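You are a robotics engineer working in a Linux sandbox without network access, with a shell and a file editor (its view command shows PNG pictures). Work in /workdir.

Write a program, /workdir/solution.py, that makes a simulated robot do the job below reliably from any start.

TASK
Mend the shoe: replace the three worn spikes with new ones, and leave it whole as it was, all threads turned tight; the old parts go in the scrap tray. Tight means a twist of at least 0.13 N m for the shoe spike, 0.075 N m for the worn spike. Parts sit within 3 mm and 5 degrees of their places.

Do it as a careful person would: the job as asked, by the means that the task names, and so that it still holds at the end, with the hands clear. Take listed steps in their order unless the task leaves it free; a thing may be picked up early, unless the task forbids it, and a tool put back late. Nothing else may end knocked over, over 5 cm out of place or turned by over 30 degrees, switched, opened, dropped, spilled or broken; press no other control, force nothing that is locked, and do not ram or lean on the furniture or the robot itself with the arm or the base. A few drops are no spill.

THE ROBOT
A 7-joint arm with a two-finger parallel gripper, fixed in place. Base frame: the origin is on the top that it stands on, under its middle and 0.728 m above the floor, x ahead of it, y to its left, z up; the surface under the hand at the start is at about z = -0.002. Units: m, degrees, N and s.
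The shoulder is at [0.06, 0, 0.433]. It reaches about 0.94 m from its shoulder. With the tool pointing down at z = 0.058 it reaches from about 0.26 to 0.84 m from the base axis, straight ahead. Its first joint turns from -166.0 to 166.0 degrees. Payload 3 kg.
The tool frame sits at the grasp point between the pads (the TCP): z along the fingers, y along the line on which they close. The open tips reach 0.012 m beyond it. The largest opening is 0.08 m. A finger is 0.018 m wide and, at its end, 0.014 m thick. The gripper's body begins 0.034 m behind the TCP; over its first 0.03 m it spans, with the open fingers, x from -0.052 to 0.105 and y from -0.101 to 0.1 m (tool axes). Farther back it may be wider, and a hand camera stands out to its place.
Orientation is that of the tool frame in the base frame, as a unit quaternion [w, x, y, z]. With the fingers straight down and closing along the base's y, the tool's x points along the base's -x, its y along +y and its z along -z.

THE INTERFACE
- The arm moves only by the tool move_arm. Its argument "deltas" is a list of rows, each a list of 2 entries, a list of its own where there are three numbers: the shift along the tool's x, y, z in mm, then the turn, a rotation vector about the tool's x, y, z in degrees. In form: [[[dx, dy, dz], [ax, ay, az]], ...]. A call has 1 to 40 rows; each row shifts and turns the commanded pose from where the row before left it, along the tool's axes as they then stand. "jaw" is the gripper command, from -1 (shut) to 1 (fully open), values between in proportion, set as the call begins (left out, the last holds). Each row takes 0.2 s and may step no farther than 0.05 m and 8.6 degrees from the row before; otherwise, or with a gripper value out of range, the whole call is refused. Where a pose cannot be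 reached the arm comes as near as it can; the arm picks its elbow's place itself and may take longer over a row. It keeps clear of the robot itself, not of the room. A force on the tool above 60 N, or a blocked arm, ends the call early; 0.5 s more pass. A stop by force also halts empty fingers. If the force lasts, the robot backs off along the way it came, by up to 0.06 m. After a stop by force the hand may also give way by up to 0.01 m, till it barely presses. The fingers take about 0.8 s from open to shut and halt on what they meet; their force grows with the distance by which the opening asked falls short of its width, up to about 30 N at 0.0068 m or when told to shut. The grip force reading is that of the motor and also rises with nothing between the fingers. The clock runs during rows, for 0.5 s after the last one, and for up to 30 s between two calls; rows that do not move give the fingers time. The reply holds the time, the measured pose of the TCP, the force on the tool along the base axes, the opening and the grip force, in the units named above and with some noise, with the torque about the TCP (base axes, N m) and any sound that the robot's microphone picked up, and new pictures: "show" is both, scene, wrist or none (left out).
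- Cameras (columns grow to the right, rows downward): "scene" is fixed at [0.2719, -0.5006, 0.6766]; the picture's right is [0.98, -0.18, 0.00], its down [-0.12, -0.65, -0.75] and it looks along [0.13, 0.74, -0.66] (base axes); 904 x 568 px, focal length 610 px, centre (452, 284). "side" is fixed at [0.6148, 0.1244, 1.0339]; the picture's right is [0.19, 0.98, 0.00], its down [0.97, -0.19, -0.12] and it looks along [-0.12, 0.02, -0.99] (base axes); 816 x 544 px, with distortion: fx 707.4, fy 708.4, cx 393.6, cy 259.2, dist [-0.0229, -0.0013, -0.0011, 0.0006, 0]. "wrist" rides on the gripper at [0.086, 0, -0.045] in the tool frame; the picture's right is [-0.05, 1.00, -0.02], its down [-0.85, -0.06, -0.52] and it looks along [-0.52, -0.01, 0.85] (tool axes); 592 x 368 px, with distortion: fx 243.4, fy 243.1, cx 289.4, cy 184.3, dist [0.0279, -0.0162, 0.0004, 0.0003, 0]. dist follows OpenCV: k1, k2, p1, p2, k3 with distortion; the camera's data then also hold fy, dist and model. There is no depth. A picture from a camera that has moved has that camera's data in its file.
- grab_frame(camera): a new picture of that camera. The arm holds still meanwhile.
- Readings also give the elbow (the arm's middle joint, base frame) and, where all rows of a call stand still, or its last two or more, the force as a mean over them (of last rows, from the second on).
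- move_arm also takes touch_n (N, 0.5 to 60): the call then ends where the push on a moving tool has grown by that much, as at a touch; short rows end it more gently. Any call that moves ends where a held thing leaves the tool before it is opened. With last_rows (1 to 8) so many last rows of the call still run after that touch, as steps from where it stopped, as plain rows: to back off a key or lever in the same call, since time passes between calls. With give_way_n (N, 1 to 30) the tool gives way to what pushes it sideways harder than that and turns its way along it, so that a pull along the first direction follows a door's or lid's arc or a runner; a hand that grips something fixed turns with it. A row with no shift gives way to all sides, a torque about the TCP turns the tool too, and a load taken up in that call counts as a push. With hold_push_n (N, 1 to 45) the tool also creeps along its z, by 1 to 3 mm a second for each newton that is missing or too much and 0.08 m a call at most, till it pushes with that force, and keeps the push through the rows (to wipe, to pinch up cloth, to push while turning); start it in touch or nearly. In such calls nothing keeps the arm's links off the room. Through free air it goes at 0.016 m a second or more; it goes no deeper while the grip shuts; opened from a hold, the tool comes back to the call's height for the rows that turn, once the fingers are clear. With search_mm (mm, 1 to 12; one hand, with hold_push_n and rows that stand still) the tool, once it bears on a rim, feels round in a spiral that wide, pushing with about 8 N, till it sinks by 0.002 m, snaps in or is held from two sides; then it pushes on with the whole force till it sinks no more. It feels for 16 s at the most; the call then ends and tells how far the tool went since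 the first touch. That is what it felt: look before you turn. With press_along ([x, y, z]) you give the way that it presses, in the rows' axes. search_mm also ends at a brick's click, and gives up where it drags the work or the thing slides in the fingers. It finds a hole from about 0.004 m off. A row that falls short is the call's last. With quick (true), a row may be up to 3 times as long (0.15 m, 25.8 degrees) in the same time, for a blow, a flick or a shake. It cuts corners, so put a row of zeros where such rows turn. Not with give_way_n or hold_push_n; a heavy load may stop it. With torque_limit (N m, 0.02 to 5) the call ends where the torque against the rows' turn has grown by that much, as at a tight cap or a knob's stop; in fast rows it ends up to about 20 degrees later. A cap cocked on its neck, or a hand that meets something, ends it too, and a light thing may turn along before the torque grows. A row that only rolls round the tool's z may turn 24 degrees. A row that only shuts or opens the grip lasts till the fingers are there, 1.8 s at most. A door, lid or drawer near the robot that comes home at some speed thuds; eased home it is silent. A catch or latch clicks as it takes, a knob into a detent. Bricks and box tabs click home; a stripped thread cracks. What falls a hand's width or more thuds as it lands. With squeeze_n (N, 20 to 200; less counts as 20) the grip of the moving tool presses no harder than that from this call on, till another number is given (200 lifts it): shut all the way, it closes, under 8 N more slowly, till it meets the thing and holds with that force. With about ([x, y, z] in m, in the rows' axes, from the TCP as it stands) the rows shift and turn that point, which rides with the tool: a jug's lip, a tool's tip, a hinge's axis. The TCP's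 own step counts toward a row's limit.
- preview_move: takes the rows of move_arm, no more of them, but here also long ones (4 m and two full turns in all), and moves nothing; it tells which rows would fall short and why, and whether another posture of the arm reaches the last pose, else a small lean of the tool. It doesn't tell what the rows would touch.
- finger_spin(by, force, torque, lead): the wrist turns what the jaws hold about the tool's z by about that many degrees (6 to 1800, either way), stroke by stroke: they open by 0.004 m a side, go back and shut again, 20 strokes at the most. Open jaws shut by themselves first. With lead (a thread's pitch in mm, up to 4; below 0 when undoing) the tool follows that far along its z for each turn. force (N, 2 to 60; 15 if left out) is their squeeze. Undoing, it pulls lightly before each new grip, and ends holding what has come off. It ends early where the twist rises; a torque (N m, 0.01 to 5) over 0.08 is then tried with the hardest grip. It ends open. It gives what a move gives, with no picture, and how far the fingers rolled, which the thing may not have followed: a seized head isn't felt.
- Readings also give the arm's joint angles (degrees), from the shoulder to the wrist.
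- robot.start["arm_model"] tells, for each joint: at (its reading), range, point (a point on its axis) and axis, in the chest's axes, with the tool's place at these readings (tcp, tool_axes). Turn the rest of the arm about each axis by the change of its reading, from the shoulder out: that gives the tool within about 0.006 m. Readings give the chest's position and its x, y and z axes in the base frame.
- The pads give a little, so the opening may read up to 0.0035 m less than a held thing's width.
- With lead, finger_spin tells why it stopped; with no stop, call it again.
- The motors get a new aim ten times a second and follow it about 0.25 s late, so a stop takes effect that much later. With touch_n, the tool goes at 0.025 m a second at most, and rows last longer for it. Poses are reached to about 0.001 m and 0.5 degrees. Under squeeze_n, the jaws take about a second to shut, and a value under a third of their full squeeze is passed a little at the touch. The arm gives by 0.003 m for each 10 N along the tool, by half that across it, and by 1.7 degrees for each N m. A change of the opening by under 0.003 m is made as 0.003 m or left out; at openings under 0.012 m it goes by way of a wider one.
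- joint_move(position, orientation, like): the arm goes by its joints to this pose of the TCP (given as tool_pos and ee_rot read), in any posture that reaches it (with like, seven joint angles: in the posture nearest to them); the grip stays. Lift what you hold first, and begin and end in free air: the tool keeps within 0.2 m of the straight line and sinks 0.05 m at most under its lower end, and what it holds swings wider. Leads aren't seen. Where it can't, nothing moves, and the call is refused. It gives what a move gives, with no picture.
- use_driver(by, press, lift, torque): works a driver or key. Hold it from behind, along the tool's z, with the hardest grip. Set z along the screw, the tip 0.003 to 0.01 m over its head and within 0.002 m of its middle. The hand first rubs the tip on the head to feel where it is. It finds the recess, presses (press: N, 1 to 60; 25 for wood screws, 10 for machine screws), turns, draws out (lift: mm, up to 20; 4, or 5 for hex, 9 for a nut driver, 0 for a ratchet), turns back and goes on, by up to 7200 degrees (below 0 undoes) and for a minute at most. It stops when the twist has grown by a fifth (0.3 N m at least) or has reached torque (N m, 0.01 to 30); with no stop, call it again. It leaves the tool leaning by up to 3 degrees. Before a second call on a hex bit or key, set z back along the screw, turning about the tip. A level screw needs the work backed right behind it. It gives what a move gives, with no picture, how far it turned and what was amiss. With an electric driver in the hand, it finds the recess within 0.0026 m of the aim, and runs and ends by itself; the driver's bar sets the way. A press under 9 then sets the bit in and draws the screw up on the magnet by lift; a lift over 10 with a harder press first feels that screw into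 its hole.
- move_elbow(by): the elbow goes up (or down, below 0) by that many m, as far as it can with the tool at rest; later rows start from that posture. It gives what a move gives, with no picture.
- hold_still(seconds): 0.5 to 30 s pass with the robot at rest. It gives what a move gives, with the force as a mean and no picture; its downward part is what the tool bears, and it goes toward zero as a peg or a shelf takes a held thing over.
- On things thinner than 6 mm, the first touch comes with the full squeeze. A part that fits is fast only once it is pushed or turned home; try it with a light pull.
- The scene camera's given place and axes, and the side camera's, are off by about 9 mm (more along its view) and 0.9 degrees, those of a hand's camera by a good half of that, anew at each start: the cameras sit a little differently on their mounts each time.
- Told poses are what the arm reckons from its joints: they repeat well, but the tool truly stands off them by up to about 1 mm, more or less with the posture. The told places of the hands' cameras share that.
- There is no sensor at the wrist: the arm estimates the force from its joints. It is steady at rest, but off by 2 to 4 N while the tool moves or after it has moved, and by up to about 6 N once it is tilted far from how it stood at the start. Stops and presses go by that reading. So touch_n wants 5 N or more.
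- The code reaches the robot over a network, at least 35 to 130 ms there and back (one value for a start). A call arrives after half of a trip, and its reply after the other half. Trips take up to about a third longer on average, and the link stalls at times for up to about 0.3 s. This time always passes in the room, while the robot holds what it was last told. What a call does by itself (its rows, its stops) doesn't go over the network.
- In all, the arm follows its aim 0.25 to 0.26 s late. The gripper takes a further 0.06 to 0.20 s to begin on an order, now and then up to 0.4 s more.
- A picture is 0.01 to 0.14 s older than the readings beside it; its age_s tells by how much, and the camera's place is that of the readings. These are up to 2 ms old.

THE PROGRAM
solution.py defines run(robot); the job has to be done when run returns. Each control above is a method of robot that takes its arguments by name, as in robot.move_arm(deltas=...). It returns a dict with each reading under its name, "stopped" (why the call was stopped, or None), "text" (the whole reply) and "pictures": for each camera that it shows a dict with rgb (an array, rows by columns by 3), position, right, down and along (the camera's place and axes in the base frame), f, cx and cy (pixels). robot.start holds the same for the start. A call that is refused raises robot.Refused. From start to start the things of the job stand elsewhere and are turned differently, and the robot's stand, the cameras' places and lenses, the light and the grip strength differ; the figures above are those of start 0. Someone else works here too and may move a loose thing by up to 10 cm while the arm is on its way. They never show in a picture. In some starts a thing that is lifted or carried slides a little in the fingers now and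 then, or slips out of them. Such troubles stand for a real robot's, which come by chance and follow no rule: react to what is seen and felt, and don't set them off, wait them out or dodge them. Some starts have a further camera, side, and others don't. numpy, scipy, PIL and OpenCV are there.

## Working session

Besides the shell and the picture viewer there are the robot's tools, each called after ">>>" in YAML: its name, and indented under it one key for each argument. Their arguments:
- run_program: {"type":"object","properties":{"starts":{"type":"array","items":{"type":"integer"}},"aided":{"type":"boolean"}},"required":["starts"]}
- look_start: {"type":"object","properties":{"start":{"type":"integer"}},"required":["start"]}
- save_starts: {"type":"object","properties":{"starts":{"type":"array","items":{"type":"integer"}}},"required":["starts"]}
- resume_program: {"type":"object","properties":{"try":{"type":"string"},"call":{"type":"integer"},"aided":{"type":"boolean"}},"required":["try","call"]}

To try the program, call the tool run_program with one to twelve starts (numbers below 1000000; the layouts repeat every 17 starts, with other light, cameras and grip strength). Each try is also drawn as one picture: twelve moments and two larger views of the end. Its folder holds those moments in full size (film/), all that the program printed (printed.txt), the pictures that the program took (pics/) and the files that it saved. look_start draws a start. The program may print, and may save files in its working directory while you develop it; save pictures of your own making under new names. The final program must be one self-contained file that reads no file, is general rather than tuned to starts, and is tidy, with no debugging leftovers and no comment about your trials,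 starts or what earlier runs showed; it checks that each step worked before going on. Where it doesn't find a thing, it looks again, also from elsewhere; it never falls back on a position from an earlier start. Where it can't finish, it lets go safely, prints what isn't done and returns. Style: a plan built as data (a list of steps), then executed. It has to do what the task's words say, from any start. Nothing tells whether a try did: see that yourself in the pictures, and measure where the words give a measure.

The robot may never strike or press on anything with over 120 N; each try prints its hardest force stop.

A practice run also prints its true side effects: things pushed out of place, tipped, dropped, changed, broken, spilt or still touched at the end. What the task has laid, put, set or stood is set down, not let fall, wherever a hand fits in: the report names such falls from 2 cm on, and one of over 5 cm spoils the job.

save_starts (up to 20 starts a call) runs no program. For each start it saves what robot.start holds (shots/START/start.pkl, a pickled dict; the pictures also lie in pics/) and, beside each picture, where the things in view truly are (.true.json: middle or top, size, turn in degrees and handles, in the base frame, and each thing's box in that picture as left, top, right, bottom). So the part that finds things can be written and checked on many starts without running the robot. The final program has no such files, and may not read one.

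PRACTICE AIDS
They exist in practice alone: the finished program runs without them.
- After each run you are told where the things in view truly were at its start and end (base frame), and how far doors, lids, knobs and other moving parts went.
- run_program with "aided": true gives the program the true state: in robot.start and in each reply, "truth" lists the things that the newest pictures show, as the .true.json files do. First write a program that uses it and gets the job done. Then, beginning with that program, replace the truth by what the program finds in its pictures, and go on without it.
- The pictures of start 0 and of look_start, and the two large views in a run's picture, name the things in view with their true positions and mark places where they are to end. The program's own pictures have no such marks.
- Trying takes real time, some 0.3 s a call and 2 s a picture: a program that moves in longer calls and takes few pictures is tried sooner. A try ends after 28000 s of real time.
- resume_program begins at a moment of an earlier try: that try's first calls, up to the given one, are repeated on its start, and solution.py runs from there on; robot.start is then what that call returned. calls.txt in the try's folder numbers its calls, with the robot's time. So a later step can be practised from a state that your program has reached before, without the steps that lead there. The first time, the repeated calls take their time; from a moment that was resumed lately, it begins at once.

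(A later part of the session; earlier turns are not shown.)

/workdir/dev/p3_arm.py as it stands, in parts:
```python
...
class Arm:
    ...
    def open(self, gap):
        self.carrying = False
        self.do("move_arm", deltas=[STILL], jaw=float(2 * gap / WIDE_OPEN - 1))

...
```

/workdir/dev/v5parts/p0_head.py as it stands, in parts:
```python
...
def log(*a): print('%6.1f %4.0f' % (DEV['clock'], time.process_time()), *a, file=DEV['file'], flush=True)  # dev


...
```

```bash
cd /workdir/dev; cat p3_arm.py
```

```text
from p2_room import *  # part
# ---------------------------------------------------------------- the arm

FLANGE, KNUCKLE = -0.145 * UP, -0.22 * UP
KNUCKLE_REACH = 0.81
FINGERTIP = 0.012
WIDE_OPEN = 0.08
STILL = [[0, 0, 0], [0, 0, 0]]
# The hand as boxes (x, y and z range in the tool frame): body, rear housing, camera, its stalk, flange (two).
HAND = np.array([[(-0.026, 0.026), (-0.102, 0.102), (-0.1, -0.034)],
                 [(-0.052, 0.0), (-0.016, 0.016), (-0.08, -0.042)],
                 [(0.07, 0.108), (-0.018, 0.018), (-0.075, -0.038)],
                 [(0.0, 0.07), (-0.01, 0.01), (-0.095, -0.06)],
                 [(-0.04, 0.04), (-0.095, 0.025), (-0.15, -0.1)],
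                 [(-0.028, 0.028), (0.0, 0.04), (-0.15, -0.1)]])
HAND_CORNERS = np.vstack([corners(box) for box in HAND])
TRAVEL_HEIGHTS = 0.21, 0.25, 0.31, 0.38, 0.46
LEAST_ROOM, FAIR_ROOM, AMPLE_ROOM = 0.001, 0.007, 0.025
HOVER = 0.03
TOUCH_N, GUARD_N = 6, 12
EASY_TWIST = 25
# Angles of joints 2, 4, 5 and 6 from which to seek the posture for a pose.
USUAL_POSTURE = 10, 135, 0, 35
LOW_POSTURES = (40, 155, 0, -15), USUAL_POSTURE, (40, 150, 120, 30), (40, 150, -120, 30)


@dataclass(frozen=True, eq=False)
class Pose:
    """The tool's place, its yaw, its lean about the line on which the fingers close, and that line's slope (roll).

    The wrist camera sits opposite to heading(yaw); a lean above zero lifts it and makes it look more steeply down.
    A pose under an overhang is entered from a place that lies off it by its sidestep, along heading(yaw).
    """
    place: np.ndarray
    yaw: float
    lean: float = 0.0
    roll: float = 0.0
    sidestep: float = 0.0

    @staticmethod
    def of(place, axes):
        lean, roll = bearing([-axes[2, 2], axes[2, 0]]), 90 - angle_between(axes[:, 1], UP)
        return Pose(np.array(place), bearing(axes[:, 1]) - 90, lean, roll)

    @staticmethod
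    def putting(local, target, *angles):
        """The pose that brings a point of the tool frame to the target."""
        return Pose(target - Pose(target, *angles).axes @ local, *angles)

    @staticmethod
    def from_polar(reach, azimuth, z, twist, *tilts):
        return Pose(at_height(SHOULDER + reach * heading(azimuth), z), azimuth + twist, *tilts)

    @cached_property
    def polar(self):
        azimuth = bearing(self.place - SHOULDER)
        twist = (self.yaw - azimuth + 135) % 360 - 135
        return np.array([apart(self.place, SHOULDER), azimuth, self.place[2], twist, self.lean, self.roll])

    @cached_property
    def axes(self):
        return Rotation.from_euler("ZXY", [self.yaw, self.roll, 180 + self.lean], degrees=True).as_matrix()

    def carry(self, local):
        return self.place + local @ self.axes.T

    def local(self, points):
        return (points - self.place) @ self.axes

    def shifted(self, by):
        return replace(self, place=self.place + by)

    def raised(self, by):
        return self.shifted(by * UP)

    def entry(self, above):
        """The pose so far above this one on the way in or out."""
        return self.shifted(above * UP + min(1.0, 2 * above / HOVER) * self.sidestep * heading(self.yaw))

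    def at_least(self, height):
        return self.raised(max(0.0, height - self.place[2]))

    def is_near(self, other, distance, angle):
        turn = np.abs(self.polar - other.polar)[3:].max()
        return np.linalg.norm(self.place - other.place) < distance and turn < angle


def yaws(place, step=10):
    """The yaws that the last joint allows at a place."""
    return bearing(place - SHOULDER) + np.arange(-110, 201, step)


def line(start, end, step=0.025):
    """Poses from start to end, each within one row of the last, on a way that curves round the shoulder."""
    first, last = start.polar, end.polar
    change = last - first
    length = np.linalg.norm([change[0], np.radians(change[1]) * max(first[0], last[0]), change[2]])
    count = 1 + int(max(length / step, (abs(change[5]) + np.hypot(change[1] + change[3], change[4])) / 7.5))
    return [Pose.from_polar(*(first + change * (i + 1) / count)) for i in range(count)]


def finger_boxes(gap):
    return np.array([[(-0.009, 0.009), (-gap / 2 - 0.015, gap / 2 + 0.015), (-0.01, FINGERTIP)],
                     [(-0.011, 0.011), (-gap / 2 - 0.026, gap / 2 + 0.026), (-0.034, -0.01)]])


def box_distance(points, boxes):
    beyond = np.maximum(np.abs(points[:, None] - boxes.mean(2)) - np.ptp(boxes, axis=2) / 2, 0)
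    return np.sqrt(np.einsum("ijk,ijk->ij", beyond, beyond).min(initial=1.0))


def rod_distance(points, start, end):
    share = np.clip((points - start) @ (end - start) / np.sum((end - start) ** 2), 0, 1)
    return np.linalg.norm(points - start - share[:, None] * (end - start), axis=1).min(initial=1.0)


class Linkage:
    """The arm's geometry, for judging poses before going there."""

    def __init__(self, start):
        model, chest = start["arm_model"], np.array(start["chest position"])
        self.readings, self.limits, self.axes = (np.array(model[key], float) for key in ("at", "range", "axis"))
        self.points = np.vstack([model["point"], model["tcp"]]) + chest
        self.tool_axes = Rotation.from_matrix(np.transpose(model["tool_axes"])).as_matrix()

    def links(self, angles):
        """A point on each joint's axis and the tool's place, the joints' axes, and the tool's axes."""
        points, axes, tool_axes = self.points.copy(), self.axes.copy(), self.tool_axes
        for i, change in enumerate(np.radians(angles - self.readings)):
            turn = cv2.Rodrigues(axes[i] * change)[0]
            points[i:], axes[i:] = (points[i:] - points[i]) @ turn.T + points[i], axes[i:] @ turn.T
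            tool_axes = turn @ tool_axes
        return points, axes, tool_axes

    def posture(self, pose, angles, swivel=1.0):
        """The joint angles that reach a pose by the least change from the given ones; None if out of range.

        A swivel under 1 spares the third joint.
        """
        wanted, shares = pose.axes, np.array([1, 1, swivel, 1, 1, 1, 1])
        for _ in range(15):
            points, axes, tool_axes = self.links(angles)
            miss = np.concatenate([pose.place - points[7], 0.3 * cv2.Rodrigues(wanted @ tool_axes.T)[0][:, 0]])
            if np.linalg.norm(miss) < 0.001:
                return angles if np.all((angles > self.limits[:, 0] + 1) & (angles < self.limits[:, 1] - 1)) else None
            slopes = shares * np.vstack([np.cross(axes, points[7] - points[:7]).T, 0.3 * axes.T])
            step = shares * np.degrees(slopes.T @ np.linalg.solve(slopes @ slopes.T + 1e-4 * np.eye(6), miss))
            angles = angles + step * min(1, 20 / np.abs(step).max())
        return None

    def likely_posture(self, pose):
        """The joint angles for a pose, coming from a posture with the elbow up; None if it is out of reach."""
        if np.linalg.norm(pose.carry(KNUCKLE) - SHOULDER) > KNUCKLE_REACH:
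            return None
        _, azimuth, z, twist = pose.polar[:4]
        seeds, swivel = (LOW_POSTURES, 1.0) if z < 0.12 else ([USUAL_POSTURE], 0.4)
        for upper, lower, roll, wrist in seeds:
            last = (225 - twist - roll) % 360 - 225
            angles = self.posture(pose, np.array([azimuth, upper, 0, lower, roll, wrist, last]), swivel)
            if angles is not None and abs(angles[2]) < 55:
                return angles
        return None

    def clearance(self, pose, angles, obstacles):
        """The distance from the wrist and the forearm to the nearest obstacle."""
        points, axes, _ = self.links(angles)
        flange, knuckle = pose.carry(FLANGE), pose.carry(KNUCKLE)
        elbow, wrist, fork = points[3], points[5], points[5] + 0.075 * axes[5]
        rods = (flange, knuckle, 0.045), (knuckle, wrist, 0.049), (wrist, fork, 0.051), (fork, elbow, 0.052)
        high = obstacles[obstacles[:, 2] > min(flange[2], wrist[2], fork[2]) - 0.09]
        return min(rod_distance(high, start, end) - radius for start, end, radius in rods)


class Arm:
    """Moves the tool clear of the things in the room, and notices when the fingers lose what they hold."""

    def __init__(self, robot, room):
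        self.robot, self.room, self.reading = robot, room, robot.start
        self.linkage = Linkage(robot.start)
        self.mount = np.zeros(6)
        self.carrying = False
        self.aim, self.missed = self.pose, []
        view = View(robot.start["pictures"]["wrist"])
        self.camera = self.pose.local(view.place)
        self.camera_tilt = angle_between(view.axes[:, 2], self.pose.axes[:, 2])

    @property
    def pose(self):
        return Pose.of(self.reading["tool_pos"], Rotation.from_quat(np.roll(self.reading["ee_rot"], -1)).as_matrix())

    @property
    def angles(self):
        return np.array(self.reading["joint angles"])

    @property
    def gap(self):
        return self.reading["finger_gap"]

    def do(self, control, **arguments):
        """Run one of the robot's controls; returns why it stopped early, or an empty text."""
        assert DEV['clock'] < 1900 and DEV.get('troubles', 0) < 9, 'dev cut-off'  # dev
        self.reading = getattr(self.robot, control)(**arguments)
        r = self.reading; DEV['clock'] = r['clock']; DEV['truth'] = r.get('truth')  # dev
        ex = [l for l in r['text'].split('\n') if not l.startswith(('chest', 'elbow', 'joint', 'force:', 'clock', 'tool_pos', 'ee_rot', 'mean f', 'wrist_t', 'finger_gap', 'grip_f', 'strokes'))]  # dev
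        log('   !' if ex else '   .', control, {a: len(b) if a == 'deltas' else np.round(b, 2).tolist() for a, b in arguments.items()}, r['tool_pos'], self.pose.polar[3:].round(), r['finger_gap'], r['force'], r['wrist_torque'][2], np.round(r['joint angles']).astype(int).tolist(), *ex)  # dev
        if self.carrying and self.gap < 0.003:
            self.carrying = False
            self.do("hold_still", seconds=2)
            raise Slipped("the spike slipped out of the fingers")
        return self.reading["stopped"] or ""

    def open(self, gap):
        self.carrying = False
        self.do("move_arm", deltas=[STILL], jaw=float(2 * gap / WIDE_OPEN - 1))

    def grip(self):
        self.do("move_arm", deltas=[STILL], jaw=-1)
        self.carrying = self.gap > 0.003
        if not self.carrying:
            raise Trouble("the fingers closed on nothing")

    def look(self):
        self.do("move_arm", deltas=[STILL])
        reply = self.robot.grab_frame(camera="wrist")
        view = View(reply["pictures"]["wrist"], self.mount, self.pose)
        p = dict(reply['pictures']['wrist']); p['rgb'] = cv2.imencode('.png', p['rgb'])[1]; DEV['truth'] = reply.get('truth')  # dev
        DEV['pics'].append(dict(pic=p, truth=reply.get('truth'), mount=self.mount, last={k: v for k, v in self.reading.items() if k not in ('pictures', 'truth')})); log('   . picture', len(DEV['pics']) - 1)  # dev
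        inner = 0.0 if self.carrying else self.gap / 2 - 0.002
        finger = np.vstack([corners([(-0.012, 0.012), (inner, self.gap / 2 + 0.017), (0.018,)]),
                            corners([(-0.014, 0.014), (inner, self.gap / 2 + 0.03), (-0.04,)])])
        for side in (1, -1):
            view.hide(self.pose.carry(finger * [1, side, 1]))
        return view

    # Planning

    def hand_clearance(self, pose, obstacles, gap):
        local = pose.local(obstacles)
        local = local[np.all(np.abs(local - [0.03, 0, -0.07]) < [0.11, 0.13, 0.11], axis=1)]
        lowest = pose.carry(HAND_CORNERS)[:, 2].min() - self.room.table
        return min(box_distance(local, HAND), 2 * box_distance(local, finger_boxes(gap)), 3 * lowest, AMPLE_ROOM)

    def clearance(self, pose, obstacles, gap):
        """The room that hand and arm have in a pose, up to what is ample; zero or less where it can't be taken."""
        room = self.hand_clearance(pose, obstacles, gap)
        angles = self.linkage.likely_posture(pose) if room > 0 else None
        return 0.0 if angles is None else min(room, self.linkage.clearance(pose, angles, obstacles))

    def best_entry(self, pose, obstacles, gap, least, sidesteps):
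        """The pose with the sidestep that leaves it the most room, and that room; None if not above the least."""
        most, best = self.clearance(pose, obstacles, gap), None
        for option in (replace(pose, sidestep=sidestep) for sidestep in sidesteps):
            if most <= least:
                break
            room = min(most, *(self.hand_clearance(option.entry(HOVER / n), obstacles, gap) for n in (1, 2, 4)))
            if room > least:
                best, least = (option, room), room + 0.001
        return best

    def ranked(self, choices, obstacles, gap, least=LEAST_ROOM, sidesteps=(0.0,)):
        """Of (cost, pose) choices yield the possible poses, best first; a millimetre of missing room costs 1."""
        heap = [(cost + 0.02 * abs(pose.polar[3] - EASY_TWIST), number, None, pose)
                for number, (cost, pose) in enumerate(choices)]
        heapq.heapify(heap)
        while heap:
            cost, number, misses_counted, pose = heapq.heappop(heap)
            if misses_counted == len(self.missed):
                log('  ranked', round(cost, 1), pose.place, pose.polar[3:].round(), 'side', pose.sidestep, 'room', round(self.clearance(pose, obstacles, gap), 4))  # dev
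                yield pose
                continue
            if misses_counted is None:
                entry = self.best_entry(pose, obstacles, gap, least, sidesteps)
                if entry is None:
                    continue
                pose, room = entry
                body = pose.carry(corners([(-0.05, 0.08), (-0.1, 0.1), (-0.2, -0.04)]))
                cost += 1000 * (AMPLE_ROOM - room) + 3000 * max(0, 0.01 - room)
                cost += 100 * max(0, self.room.overhang(body).max())
            cost += 25 * sum(pose.is_near(miss, 0.02, 15) for miss in self.missed[misses_counted:])
            heapq.heappush(heap, (cost, number, len(self.missed), pose))

    def has_room(self, pose, angles, room):
        return (self.hand_clearance(pose, self.room.solid, self.gap) >= room
                and self.linkage.clearance(pose, angles, self.room.solid) >= room)

    def trace(self, stops, angles, room):
        """Follow stops in thought; returns the joint angles at the end, or None where reach or room runs out."""
        if angles is None:
            return None
        step = np.clip(1.5 * abs(room), 0.004, 0.025)
        for pose in (pose for start, end in zip(stops, stops[1:]) for pose in line(start, end, step)):
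            before, angles = angles, self.linkage.posture(pose, angles)
            if angles is None or np.abs(angles - before).max() > 35 or not self.has_room(pose, angles, room):
                return None
        return angles

    def ascents(self, pose):
        """Yield lists of stops from a pose up into free air, the plainest first."""
        height = max(pose.place[2], self.room.table + TRAVEL_HEIGHTS[0])
        if height < pose.place[2] + 0.01 and self.clearance(pose, self.room.solid, self.gap) >= AMPLE_ROOM:
            yield [pose]
        detours = np.vstack([0 * UP, circle(0.02, count=8), circle(0.05, count=8), circle(0.11, count=12)])
        tilted_or_upright = dict.fromkeys([(round(pose.lean), round(pose.roll)), (0, 0)])
        for aside, share, tilts in product(detours, (1.0, 0.55, 0.1), tilted_or_upright):
            between = Pose(pose.place + aside + share * (height - pose.place[2]) * UP, pose.yaw, *tilts)
            reach, azimuth, _, twist = between.polar[:4]
            top = Pose.from_polar(np.clip(reach, 0.34, 0.68), azimuth, height, twist)
            if not any(stop.is_near(miss, 0.01, 5) for stop, miss in product((between, top), self.missed)):
                yield [pose, between, top]

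    def room_to_keep(self, pose):
        """What a way from or to a pose has to keep clear: most of what there is at the pose itself."""
        room = self.clearance(pose, self.room.solid, self.gap)
        return room - 0.3 * abs(room)

    def way_up(self):
        room = self.room_to_keep(self.pose)
        clear = (stops for stops in self.ascents(self.pose) if self.trace(stops, self.angles, room) is not None)
        return next(chain(clear, self.ascents(self.pose)))

    def way_down(self, end, target):
        """Stops from free air to an end from which the arm can go on to the target; None if there is no such way."""
        room = self.room_to_keep(end)
        for stops in self.ascents(end):
            angles = self.trace(stops[::-1], self.linkage.likely_posture(stops[-1]), room)
            if self.trace([end, target], angles, -np.inf) is not None:
                return stops[::-1]
        return None

    def is_straight_ahead(self, target):
        """Whether the straight way to the target is clear and leaves the arm in about its usual posture."""
        angles, usual = self.trace([self.pose, target], self.angles, AMPLE_ROOM), self.linkage.likely_posture(target)
        return angles is not None and usual is not None and np.abs(angles - usual).max() < 25

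    def can_swing(self, first, last):
        """Whether the joints can turn evenly from the first angles to the last, clear of all things."""
        for angles in np.linspace(first, last, 25):
            points, _, axes = self.linkage.links(angles)
            if not self.has_room(Pose.of(points[7], axes), angles, AMPLE_ROOM):
                return False
        return True

    def rows(self, poses):
        place, axes, rows = self.pose.place, self.pose.axes, []
        for pose in poses:
            turn = Rotation.from_matrix(axes.T @ pose.axes).as_rotvec(degrees=True)
            rows.append([(1000 * (pose.place - place) @ axes).tolist(), turn.tolist()])
            place, axes = pose.place, pose.axes
        return rows

    def in_reach(self, stops):
        legs = [line(start, end) for start, end in zip([self.pose, *stops], stops)]
        stride = 1 + sum(map(len, legs)) // 32
        rows = self.rows([pose for leg in legs for pose in leg[::-stride][::-1]])
        reply = self.robot.preview_move(deltas=rows)
        if 'would fall short' in reply: log('  preview', stops[-1].polar, len(rows), str(reply['would fall short'])[:200])  # dev
        return "would fall short" not in reply

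    # Moving

    def follow(self, target, step=0.025, **options):
        """Go straight to the target; returns why the move stopped early, or an empty text."""
        poses = line(self.pose, target, step)
        for first in range(0, len(poses), 40):
            stopped = self.do("move_arm", deltas=self.rows(poses[first:first + 40]), **options)
            if stopped:
                return stopped
        return ""

    def move(self, target, gently=True):
        """Go straight to the target, which has to be reached without meeting anything."""
        start = self.pose
        stopped = self.follow(target, **({"touch_n": GUARD_N} if gently else {}))
        if stopped or np.linalg.norm(self.pose.place - target.place) > 0.005:
            self.missed += [self.aim, target]
            self.follow(start, step=0.01)
            raise Stuck(f"the arm did not get to its place ({stopped or 'out of reach'})")

    def settle(self, target):
        """Take up the last fraction of a millimetre."""
        for _ in range(2):
            if np.linalg.norm(self.pose.place - target.place) > 0.0008:
                self.follow(target, step=0.005)

    def touch(self, target):
        """Creep toward the target; tells whether something was met on the way."""
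        return bool(self.follow(target, step=0.001, touch_n=TOUCH_N))

    def held_back(self):
        """Pull lightly on what the fingers hold; tells whether it stays put."""
        start = self.pose
        for _ in range(3):
            if self.follow(start.raised(0.008), step=0.001, touch_n=GUARD_N):
                break
            if self.pose.place[2] > start.place[2] + 0.006:
                return False
        self.follow(start.raised(0.001), step=0.002)
        return True

    def rise(self, by):
        self.follow(self.pose.raised(by), step=0.008)

    def travel(self, stops):
        for stop in stops:
            if not stop.is_near(self.pose, 0.003, 1):
                self.move(stop, gently=self.trace([self.pose, stop], self.angles, AMPLE_ROOM) is None)

    def turn_joints(self, angles):
        points, _, axes = self.linkage.links(angles)
        orientation = np.roll(Rotation.from_matrix(axes).as_quat(), 1)
        with suppress(self.robot.Refused):
            self.do("joint_move", position=points[7].tolist(), orientation=orientation.tolist(), like=angles.tolist())
            return True
        log('  swing refused', self.angles.round(), angles.round())  # dev
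        return False

    def swing(self, last):
        """Turn the joints evenly to the given angles, in parts if the whole is refused; tells whether it worked."""
        for parts in (1, 4, 9):
            taken = [self.turn_joints(angles) for angles in np.linspace(self.angles, last, parts + 1)[1:]]
            if taken[-1]:
                return True
        return False

    def cross(self, target):
        """Go up, then over to a pose in free air, arriving in the usual posture; tells whether there was a way."""
        self.travel(self.way_up())
        for climb, height in product((True, False), self.room.table + np.array(TRAVEL_HEIGHTS) - 0.01):
            start = self.pose.at_least(height) if climb else self.pose
            first = self.angles if start.is_near(self.pose, 0.003, 1) else self.linkage.posture(start, self.angles)
            last = self.linkage.likely_posture(target.at_least(height))
            if first is not None and last is not None and self.can_swing(first, last):
                self.travel([start])
                if self.swing(last):
                    self.travel([target])
                    return True
        log('  no crossing', target.polar)  # dev
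        if self.trace([self.pose, target], self.angles, AMPLE_ROOM) is None:
            return False
        self.travel([target])
        return True

    def visit(self, poses, above=0.0):
        """Go to the first of the poses that can be reached, stopping so far above it; returns that pose or None."""
        for pose in islice(poses, 25):
            self.aim, end = pose, pose.entry(above)
            direct = self.is_straight_ahead(end)
            stops = [end] if direct else self.way_down(end, pose)
            if stops and (direct or self.cross(stops[0])) and self.in_reach(stops + [pose]):
                self.travel(stops)
                return pose
            log('  no way', pose.polar, bool(stops))  # dev
            self.missed.append(pose)
        return None

    def reach(self, choices, obstacles, gap):
        """Hover over the best of the (cost, pose) choices; returns that pose."""
        pose = self.visit(self.ranked(choices, obstacles, gap), HOVER)
        if pose is None:
            raise Trouble("the hand finds no way there")
        return pose
```

```bash
cd /workdir/dev; cat p2_room.py; sed -n 232,296p p4_job.py
```

```text
from p1_vis import *  # part
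# ---------------------------------------------------------------- what stands in the way

PEDESTAL = (-0.2, 0.15), (-0.218, 0.218), (0.102,)
TALL, TALLEST = 0.055, 0.42
# How deep the shoe reaches under its foremost spike, and how it tapers toward the tip.
TOE_DEPTH, TAPER = 0.047, 0.55


def grain(view):
    """A view's texture with its contrast evened out, and the rows and columns of its edges."""
    usable = cv2.erode(view.usable, np.ones((11, 11)))
    grey = np.sqrt(view.rgb.mean(2) + 10)
    detail = cv2.GaussianBlur(grey, (0, 0), 0.8) - cv2.GaussianBlur(grey, (0, 0), 2.5)
    edges = cv2.Canny(cv2.GaussianBlur((15 * grey).astype(np.uint8), (0, 0), 1), 14, 28, L2gradient=True)
    return usable * detail / np.sqrt(cv2.GaussianBlur(detail ** 2, (0, 0), 3) + 0.0016), np.nonzero(edges * usable)


def edge_points(view, others, grains):
    """The view's edges in space: each lies at the height at which the other views look most like it."""
    texture, edges = grains[view]
    eye, base = view.place[2], np.median([apart(other.place, view.place) for other in others])
    nearness = np.arange(1 / (eye + 0.8), 1 / max(0.12, eye - TALLEST), 1.5 / (view.f * base))
    alike = np.zeros((len(nearness), len(others), len(edges[0])), np.float32)
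    for (i, z), (j, other) in product(enumerate(eye - 1 / nearness), enumerate(others)):
        warped = cv2.warpPerspective(grains[other][0], other.from_level(z) @ np.linalg.inv(view.from_level(z)),
                                     view.size, flags=cv2.INTER_LINEAR | cv2.WARP_INVERSE_MAP)
        shared, whole = (cv2.blur(image, (11, 11))[edges] for image in (warped * texture, warped ** 2 + texture ** 2))
        alike[i, j] = 2 * shared / (whole + 0.1)
    total = np.maximum(alike, 0.3).sum(1)
    best, each = 1 + total[1:-1].argmax(0), np.arange(total.shape[1])
    below, peak, above = (total[best + step, each] for step in (-1, 0, 1))
    rival = np.max(total * (np.abs(np.arange(len(nearness))[:, None] - best) > 3), axis=0)
    sure = ((alike[best, :, each] > 0.7).sum(1) >= 2) & (peak > rival + 0.15)
    between = best + np.clip((above - below) / (4 * peak - 2 * above - 2 * below + 1e-6), -0.5, 0.5)
    heights = eye - 1 / np.interp(between, np.arange(len(nearness)), nearness)
    return view.on_level(np.column_stack(edges[::-1])[sure], heights[sure])


def relief(views):
    """The edge points on which at least two of a set of views, taken at about one height, agree."""
    if len(views) < 3:
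        return NO_POINTS
    grains = {view: grain(view) for view in views}
    clouds = [edge_points(view, sorted(views, key=lambda other: apart(other.place, view.place))[1:5], grains)
              for view in views]
    points, reach = np.vstack(clouds), 0.018 * views[0].place[2]
    support = sum(cKDTree(cloud).query(points, k=3, distance_upper_bound=reach)[0][:, -1] < 1 for cloud in clouds)
    return points[support >= 2]


def bare_table(view, table_warmth):
    """The pixels in and round which a view shows nothing but the table."""
    busy = (np.abs(cv2.GaussianBlur(warmth(view.rgb), (0, 0), 1) - table_warmth) > 0.1).astype(np.uint8)
    busy[grain(view)[1]] = 1
    return 1 - cv2.dilate(busy, np.ones((5, 5)))


def walls(views, table, table_warmth):
    """Points on the walls: they stand on lines beyond which the views show grey instead of table or floor."""
    span = np.arange(-1.3, 1.3, 0.02)
    grid = corners([span, span, [table]])
    grid = grid[(apart(grid, SHOULDER) < 1.3) & ((grid[:, 0] > 0.2) | (np.abs(grid[:, 1]) > 0.3))]
    votes = sum(shown * np.sign(0.65 * table_warmth - warmth(colours))
                for colours, shown in (view.colours(grid) for view in views))
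    worth = (votes > 0) - 2 * (votes < 0)
    ways, steps = circle(1.0, count=180), np.arange(0.15, 1.4, 0.01)
    found = [NO_POINTS]
    while True:
        strips = np.array([np.histogram(grid @ way, steps, weights=worth)[0] for way in ways])
        beyond = np.cumsum(strips[:, ::-1], axis=1)[:, ::-1]
        i, j = np.unravel_index(beyond.argmax(), beyond.shape)
        if beyond[i, j] < 150:
            break
        face = corners([[steps[j] - 0.02], np.arange(-1.1, 1.1, 0.03), np.arange(table, 1.0, 0.03)])
        found.append(face @ [ways[i], np.cross(UP, ways[i]), UP])
        worth[grid @ ways[i] >= steps[j]] = 0
    points = np.vstack(found)
    return points[(apart(points, SHOULDER) > 0.3) & (np.linalg.norm(points - SHOULDER, axis=1) < 1.1)]


def columns(tops, table):
    """Fill the space under each point, down to the table."""
    tops = tops[np.argsort(-tops[:, 2])]
    layers = [tops[np.unique(np.round(tops[:, :2] / 0.005), axis=0, return_index=True)[1]]]
    coarse = tops[np.unique(np.round(tops[:, :2] / 0.008), axis=0, return_index=True)[1]]
    layers += [coarse[coarse[:, 2] > z] * [1, 1, 0] + z * UP for z in np.arange(table + 0.012, TALLEST, 0.015)]
    return np.vstack(layers)


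class Room:
    """The table's height and outline, the tops of the things on it, and what is fixed: walls, pedestal, cameras."""

    def __init__(self, cameras):
        self.table = 0.0
        self.sole = self.tops = self.ground = NO_POINTS
        self.middle = self.toe = None
        self.edges = np.array([[0.0, 0.0, -1.0]])
        self.witnesses = []
        plate = corners([np.linspace(*PEDESTAL[0], 25), np.linspace(*PEDESTAL[1], 32), PEDESTAL[2]])
        housings = [camera + corners([(-0.05, 0.0, 0.05)] * 3) for camera in cameras]
        self.gear = np.vstack([plate, plate - 0.04 * UP, plate - 0.08 * UP, *housings])
        self.fixed = self.solid = self.gear

    def begin(self, views, middle, table=0.0, sole=NO_POINTS, toe=None):
        """Start the map afresh; the views, which show the table round the middle, will weed out false points."""
        self.table, self.sole, self.tops, self.ground = table, sole, sole, NO_POINTS
        self.middle, self.toe = middle, toe
        table_warmth = np.median([warmth(view.colours(at_height(middle, table) + circle(0.2))[0]) for view in views])
        self.witnesses = [(view, bare_table(view, table_warmth)) for view in views]
        self.fixed = self.solid = np.vstack([self.gear, walls(views, table, table_warmth)])

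    def forget(self, middle, radius, height):
        """Drop what was known of the things round a place, up to a height."""
        self.tops = self.tops[(apart(self.tops, middle) > radius) | (self.tops[:, 2] > height)]

    def seen_through(self, points):
        """For each point, the share of the first views that show the bare table in its place."""
        shown = np.array([view.colours(points)[1] for view, _ in self.witnesses])
        bare = np.array([sample(bare, view.pixel(points)) for view, bare in self.witnesses])
        return (shown * bare).sum(0) / (shown.sum(0) + 2)

    def without_strays(self, tops):
        """A tall thing shows many points; a few that float by themselves, or over the shoe, are false."""
        off_shoe = cKDTree(columns(self.sole, self.table)).query(tops, distance_upper_bound=0.038)[0] > 1
        tall = off_shoe & (tops[:, 2] > self.table + TALL)
        company = cKDTree(tops[tall, :2]).query(tops[:, :2], k=[40], distance_upper_bound=0.05)[0][:, 0] < 1
        return tops[company | ~tall]

    def learn(self, views, lowest=-1.0, highest=1.0):
        points = relief(views)
        points = points[(points[:, 2] > lowest) & (points[:, 2] < highest)]
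        if len(points):
            height = points[:, 2] - self.table
            noise = 0.004 + 0.04 * (views[0].place[2] - self.table) ** 2
            through = [self.seen_through(points - share * height[:, None] * UP) for share in (0.0, 0.25, 0.5)]
            false = (height > TALL) & (through[0] > 0.07) & (np.mean(through, 0) > 0.17)
            self.tops = self.without_strays(np.vstack([self.tops, points[(height > noise) & ~false]]))
            self.ground = np.vstack([self.ground, points[np.abs(height) < noise]])
        if len(self.ground) > 20:
            self.edges = ConvexHull(self.ground[:, :2]).equations
        self.solid = self.obstacles(self.tops)

    def obstacles(self, tops):
        """The fixed things and the space under the tops, but for the hollow under the shoe's toe."""
        points = columns(tops, self.table)
        if self.toe is not None:
            underside = self.toe[2] - TOE_DEPTH + TAPER * (apart(points, self.middle) - apart(self.toe, self.middle))
            hollow = (apart(points, self.toe) < 0.04) & (points[:, 2] > self.table + 0.03)
            points[hollow, 2] = np.maximum(points[:, 2], underside)[hollow]
        return np.vstack([self.fixed, points])

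    def around(self, place, radius):
        """The obstacles near a place, without the thing of that radius that is to be handled there."""
        own = (apart(self.tops, place) < radius) & (self.tops[:, 2] < place[2] + 0.028)
        points = self.obstacles(self.tops[~own])
        return points[apart(points, place) < 0.36]

    def overhang(self, points):
        """How far each point lies beyond the part of the table that was seen; below zero within it."""
        return (points[:, :2] @ self.edges[:, :2].T + self.edges[:, 2]).max(1)
FULL_STROKE = 120
PAD_GIVE = 0.0013
LEANS = range(-25, 51, 5)
# For the room that a grasp has to have: how far off the middle of the pads it may take a spike.
PAD_OFFSETS = {FAIR_ROOM: (0.0, -0.004, 0.004), FAIR_ROOM / 2: (0.0, -0.004, 0.004),
               LEAST_ROOM: (0.0, -0.004, 0.004, -0.0075, 0.0075)}
SIDESTEPS = 0.0, -0.005, 0.005, -0.01, 0.01, -0.015, 0.015
LEAST_LIKENESS, CLEAR_LIKENESS = 0.8, 0.9


class Cobbler:
    """The steps of the repair; each one checks its result and raises Trouble if it is amiss."""

    def __init__(self, scout):
        self.scout, self.arm, self.room = scout, scout.arm, scout.room
        self.held = CARRY_GRIP
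        self.scrap_before = 0.0

    @property
    def opening(self):
        return 2 * self.scout.radius + 0.009

    def see(self, place):
        """A view from the wrist, and in it the best match for the new spike that is expected at a place."""
        view = self.arm.look()
        fit = match(view, place, self.scout.radius, resting=not self.arm.carrying)
        log('see', round(fit.likeness, 3), 'off', ((fit.place - place) @ self.arm.pose.axes * 1000).round(1), 'in line', ((view.nearest_in_line(fit.place, place) - place) @ self.arm.pose.axes * 1000).round(1), 'axis', fit.axis @ self.arm.pose.axes)  # dev
        true('match', fit.place, self.arm.pose.axes)  # dev
        return view, fit

    def see_resting(self, place):
        view, fit = self.see(place)
        if not fit.likeness > LEAST_LIKENESS:
            self.arm.missed.append(self.arm.aim)
            raise Trouble("the new spike is not where it was expected")
        return view, fit

    def see_held(self):
        """Where the backdrop spoils the sight of the held spike, the hand looks again from free air."""
        sights = [self.see(self.arm.pose.carry(self.held))]
        for twist in (-30, 80):
            aloft = Pose.from_polar(0.5, bearing(self.scout.shoe - SHOULDER), self.scout.shoe[2] + 0.15, twist, 30)
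            if not sights[-1][1].likeness > CLEAR_LIKENESS and self.arm.visit([aloft, aloft.raised(0.15)]):
                sights.append(self.see(self.arm.pose.carry(self.held)))
        return max(sights, key=lambda sight: sight[1].likeness)

    # At a seat

    def go_over(self, seat, clockwise):
        """Hover over a seat; returns the yaw at which strokes begin and how far there is room to turn."""
        obstacles, turns = self.room.around(seat, 0.06), yaws(seat)
        room = np.array([self.arm.clearance(Pose.putting(SEAT_GRIP, seat, yaw), obstacles, self.opening)
                         for yaw in turns])
        sweeps = [(first, first + count) for count in (12, 9, 6, 3) for first in range(len(turns) - count)]
        first, last = max(sweeps, key=lambda s: 1000 * room[s[0]:s[1] + 1].min() + (s[1] - s[0])
                          - 0.05 * abs(s[0] + s[1] - len(turns)))
        pose = Pose.putting(SEAT_GRIP, seat, turns[last if clockwise else first])
        log('go_over', first, last, (room * 1000).round())  # dev
        if room[first:last + 1].min() < LEAST_ROOM or not self.arm.visit([pose], HOVER):
            raise Trouble("there is no room to turn the spike")
        return pose.yaw, float(turns[last] - turns[first])

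    def stroke(self, seat, climb, yaw, **spin):
        """Turn the spike that stands so far above its seat by one stroke; returns why that ended early."""
        pose = Pose.putting(SEAT_GRIP, seat + climb * UP, yaw)
```

```bash
cd /workdir; for r in runs/047_*; do echo "$r calls $(wc -l < $r/calls.txt) guarded $(grep "'touch_n': 12" $r/log.txt | grep -c 'force on the tool changed') oor $(grep -c 'out of reach' $r/log.txt) refused $(grep -c 'swing refused' $r/log.txt) noway $(grep -c 'no way' $r/log.txt) nocross $(grep -c 'no crossing' $r/log.txt)"; done; awk '{print $3}' runs/047_start8064/calls.txt | sort | uniq -c | sort -rn | head -5; head -3 runs/047_start8064/calls.txt | cut -c1-200
```

```text
runs/047_start3015 calls 514 guarded 3 oor 0 refused 0 noway 0 nocross 0
runs/047_start4001 calls 513 guarded 3 oor 0 refused 0 noway 0 nocross 0
runs/047_start7078 calls 516 guarded 3 oor 0 refused 0 noway 0 nocross 0
runs/047_start8013 calls 584 guarded 6 oor 0 refused 1 noway 0 nocross 0
runs/047_start8017 calls 779 guarded 6 oor 0 refused 0 noway 0 nocross 0
runs/047_start8030 calls 515 guarded 3 oor 0 refused 0 noway 0 nocross 0
runs/047_start8033 calls 575 guarded 3 oor 0 refused 0 noway 0 nocross 0
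runs/047_start8034 calls 731 guarded 29 oor 0 refused 0 noway 6 nocross 0
runs/047_start8038 calls 571 guarded 3 oor 2 refused 1 noway 1 nocross 0
runs/047_start8047 calls 525 guarded 3 oor 0 refused 0 noway 0 nocross 0
runs/047_start8055 calls 692 guarded 3 oor 0 refused 0 noway 2 nocross 0
runs/047_start8064 calls 956 guarded 6 oor 9 refused 2112 noway 2 nocross 16
    956 s
1 1.2 s move_arm
2 8.4 s joint_move
3 8.5 s preview_move
```

```bash
cd /workdir; for r in runs/047_*; do echo "== $r"; python - $r <<'E'
import sys,re
L=open(sys.argv[1]+'/log.txt').read().split('\n')
last=None;jaw=None;mode=False
for l in L:
    if 'TRUE centred' in l: mode=True; sp=l[13:75]
    if mode and "'jaw'" in l and "'jaw': -1" not in l: jaw=re.search(r"'jaw': ([-0-9.]+)",l).group(1)
    if mode and 'ranked' in l: last=l
    if mode and "'jaw': -1" in l:
        print(sp[24:],'jaw',jaw,last[:110]); mode=False
E
done
```

```text
== runs/047_start3015
0.034, 0.323, 0.0] est-true [-0.5 -0.2 jaw -0.18  336.5  141   ranked 2.4 [0.0337 0.3225 0.009 ] [145.   0.   0.] side 0.0 room 0.025
0.073, 0.351, 0.0] est-true [-0.1  0.5 jaw -0.18  573.8  164   ranked 1.6 [0.0729 0.3513 0.0087] [-55.   0.   0.] side 0.0 room 0.025
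0.179, 0.266, 0.0] est-true [ 0.1 -0.  jaw 1.0  827.1  188   ranked 24.6 [0.2023 0.2615 0.0085] [19. -5.  0.] side -0.01 room 0.0117
== runs/047_start4001
0.034, 0.323, 0.0] est-true [-0.3  0.4 jaw -0.18  321.4  130   ranked 2.4 [0.0338 0.3232 0.0068] [145.   0.   0.] side 0.0 room 0.025
0.073, 0.351, 0.0] est-true [ 0.   0.8 jaw -0.18  564.8  155   ranked 1.6 [0.0731 0.3514 0.0085] [-55.   0.   0.] side 0.0 room 0.025
0.179, 0.266, 0.0] est-true [ 0.2  0.1 jaw 1.0  816.2  177   ranked 26.0 [0.2023 0.2616 0.008 ] [19. -5.  0.] side -0.01 room 0.0125
== runs/047_start7078
0.034, 0.323, 0.0] est-true [-0.3 -0.3 jaw -0.18  320.9  134   ranked 2.4 [0.0339 0.3225 0.0076] [145.   0.   0.] side 0.0 room 0.025
0.073, 0.351, 0.0] est-true [0.1 0.3 0 jaw -0.18  560.3  157   ranked 1.6 [0.0731 0.3509 0.0094] [-55.   0.   0.] side 0.0 room 0.025
0.179, 0.266, 0.0] est-true [ 0.4 -0.4 jaw 1.0  815.2  179   ranked 26.8 [0.2026 0.2614 0.0083] [19. -5.  0.] side -0.01 room 0.0109
== runs/047_start8013
0.073, 0.351, 0.0] est-true [-1.   0.8 jaw -0.19  369.5  142   ranked 1.6 [0.0721 0.3515 0.0084] [-55.   0.   0.] side 0.0 room 0.025
0.179, 0.266, 0.0] est-true [-0.7 -0.  jaw 1.0  604.5  165   ranked 26.2 [0.2016 0.2616 0.0089] [19. -5.  0.] side -0.01 room 0.009
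0.015, 0.373, 0.0] est-true [-0.4 -1.  jaw -0.17  887.5  199   ranked 4.9 [0.0154 0.37   0.0097] [ 20. -20.   0.] side 0.0 room 0.0248
== runs/047_start8017
0.54, 0.427, 0.001] est-true [0.6 0.6  jaw -0.21  330.8  118   ranked 0.0 [0.5407 0.4273 0.0111] [25.  0.  0.] side 0.0 room 0.025
0.272, 0.215, 0.001] est-true [-0.2 -0 jaw -0.21  397.9  130   ranked 66.9 [0.2653 0.2166 0.0119] [-61. -25.   0.] side 0.0 room 0.0073
0.124, 0.477, 0.001] est-true [0.4 0.1 jaw -0.21  474.4  142   ranked 0.0 [0.1245 0.4771 0.0106] [25.  0.  0.] side 0.0 room 0.025
0.543, 0.392, 0.001] est-true [  0.5   jaw -0.21 1031.6  192   ranked 82.7 [0.5444 0.3973 0.012 ] [35. 45.  0.] side 0.0 room 0.025
0.215, 0.573, 0.005] est-true [ 0.2  2 jaw -0.21 1106.8  205   ranked 46.9 [0.2161 0.5803 0.012 ] [ 5. 45.  0.] side 0.0 room 0.025
0.009, 0.478, 0.002] est-true [-1.   1 jaw -0.21 1191.7  219   ranked 9.6 [0.0076 0.4822 0.0119] [10. 25.  0.] side 0.0 room 0.025
== runs/047_start8030
0.073, 0.351, 0.0] est-true [0.1 0.3 0 jaw -0.17  322.4  143   ranked 1.6 [0.0732 0.351  0.0085] [-55.   0.   0.] side 0.0 room 0.025
0.034, 0.323, 0.0] est-true [-0.3 -0.  jaw -0.17  572.0  168   ranked 2.4 [0.0338 0.3229 0.0072] [145.   0.   0.] side 0.0 room 0.025
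0.179, 0.266, 0.0] est-true [ 0.3 -0.3 jaw 1.0  827.5  194   ranked 24.8 [0.2025 0.2614 0.008 ] [19. -5.  0.] side -0.01 room 0.0128
== runs/047_start8033
0.081, 0.409, 0.001] est-true [-0.5  0 jaw -0.2  324.1  143   ranked 8.0 [0.0805 0.4098 0.0096] [55.  0.  0.] side 0.0 room 0.025
0.295, 0.221, 0.001] est-true [-0.6  0 jaw -0.19  575.8  170   ranked 16.2 [0.2946 0.2212 0.011 ] [85. -5.  0.] side 0.0 room 0.0226
0.404, 0.36, 0.001] est-true [-0.2  0. jaw -0.19  832.7  200   ranked 42.2 [0.4071 0.3576 0.0106] [96. -5.  0.] side 0.0 room 0.0098
0.146, 0.472, 0.001] est-true [-0.2  0 jaw -0.19  925.9  217   ranked 8.2 [0.1457 0.4719 0.0095] [20.  0.  0.] side 0.0 room 0.025
== runs/047_start8034
0.54, 0.427, 0.001] est-true [-0.4  0. jaw -0.21  325.9  137   ranked 0.1 [0.5397 0.4277 0.0102] [25.  0.  0.] side 0.0 room 0.0249
0.272, 0.215, 0.001] est-true [-0.7 -0 jaw 1.0  840.6  198   ranked 65.3 [0.2892 0.1969 0.0116] [ 20. -25.   0.] side -0.015 room 0.0073
0.313, 0.206, 0.002] est-true [-1.3 -0 jaw -0.21 1246.7  388   ranked 175.7 [0.3103 0.1798 0.0116] [-16. -25.   0.] side -0.015 room 0.0013
== runs/047_start8038
0.289, 0.272, 0.004] est-true [-0.1 -0 jaw -0.23  313.7  157   ranked 26.5 [0.289  0.2714 0.0121] [35. -5.  0.] side -0.005 room 0.0085
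0.243, 0.699, 0.004] est-true [ 0.2  0 jaw -0.23  547.2  183   ranked 0.0 [0.2433 0.6994 0.0129] [25.  0.  0.] side 0.0 room 0.025
0.171, 0.309, 0.004] est-true [-0.3 -0 jaw 1.0  780.7  217   ranked 51.6 [0.1676 0.3337 0.0137] [-72. -25.   0.] side -0.01 room 0.0099
0.165, 0.651, 0.004] est-true [ 0.9 -0 jaw -0.24  879.3  238   ranked 0.0 [0.1661 0.6505 0.0122] [25.  0.  0.] side 0.0 room 0.025
== runs/047_start8047
0.034, 0.323, 0.0] est-true [-0.3 -0.8 jaw -0.18  334.7  170   ranked 2.4 [0.0337 0.3222 0.0091] [145.   0.   0.] side 0.0 room 0.025
0.073, 0.351, 0.0] est-true [-0.  -0.1 jaw -0.18  577.2  198   ranked 1.6 [0.073  0.3506 0.0089] [-55.   0.   0.] side 0.0 room 0.025
0.179, 0.266, 0.0] est-true [ 0.1 -0.7 jaw 1.0  830.6  227   ranked 29.4 [0.2024 0.261  0.0084] [19. -5.  0.] side -0.01 room 0.0117
== runs/047_start8055
0.289, 0.272, 0.004] est-true [-0.1 -0 jaw -0.23  353.5  127   ranked 33.2 [0.29   0.2694 0.0136] [ 65. -20.   0.] side 0.0 room 0.0176
0.155, 0.593, 0.004] est-true [-0.1 -0 jaw -0.23  433.8  138   ranked 0.0 [0.1547 0.5924 0.0119] [25.  0.  0.] side 0.0 room 0.025
0.171, 0.309, 0.004] est-true [-0.3  0 jaw 1.0  673.3  169   ranked 45.4 [0.1538 0.3269 0.0127] [-34. -10.   0.] side -0.01 room 0.0077
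0.284, 0.642, 0.004] est-true [-0.1 -0 jaw -0.23  963.2  200   ranked 0.0 [0.2839 0.6414 0.0121] [25.  0.  0.] side 0.0 room 0.025
0.285, 0.64, 0.004] est-true [-0.3  0. jaw -0.23 1036.2  210   ranked 0.0 [0.2847 0.64   0.0126] [25.  0.  0.] side 0.0 room 0.025
== runs/047_start8064
0.034, 0.323, 0.0] est-true [-0.8  0.4 jaw -0.18  340.9  142   ranked 2.3 [0.0333 0.3231 0.0099] [140.   0.   0.] side 0.0 room 0.025
0.073, 0.351, 0.0] est-true [-0.5  0.9 jaw -0.18  583.2  167   ranked 1.6 [0.0726 0.3516 0.0089] [-55.   0.   0.] side 0.0 room 0.025
0.179, 0.266, 0.0] est-true [-0.   0.2 jaw 1.0  656.8  181   ranked 25.8 [0.2022 0.2618 0.0093] [19. -5.  0.] side -0.01 room 0.0109
0.023, 0.268, 0.0] est-true [-0.4  0.  jaw -0.18  932.0  207   ranked 92.3 [0.0199 0.2731 0.0098] [20. 50.  0.] side 0.0 room 0.0128
-0.176, 0.411, 0.004] est-true [-3.1   jaw -0.18 1050.5  222   ranked 48.8 [-0.1823  0.4153  0.0102] [25. 45.  0.] side 0.0 room 0.025
-0.271, 0.348, 0.0] est-true [-2.5  0. jaw -0.18 1577.2  254   ranked 12.8 [-0.2759  0.3483  0.0099] [45. 25.  0.] side 0.0 room 0.025
```

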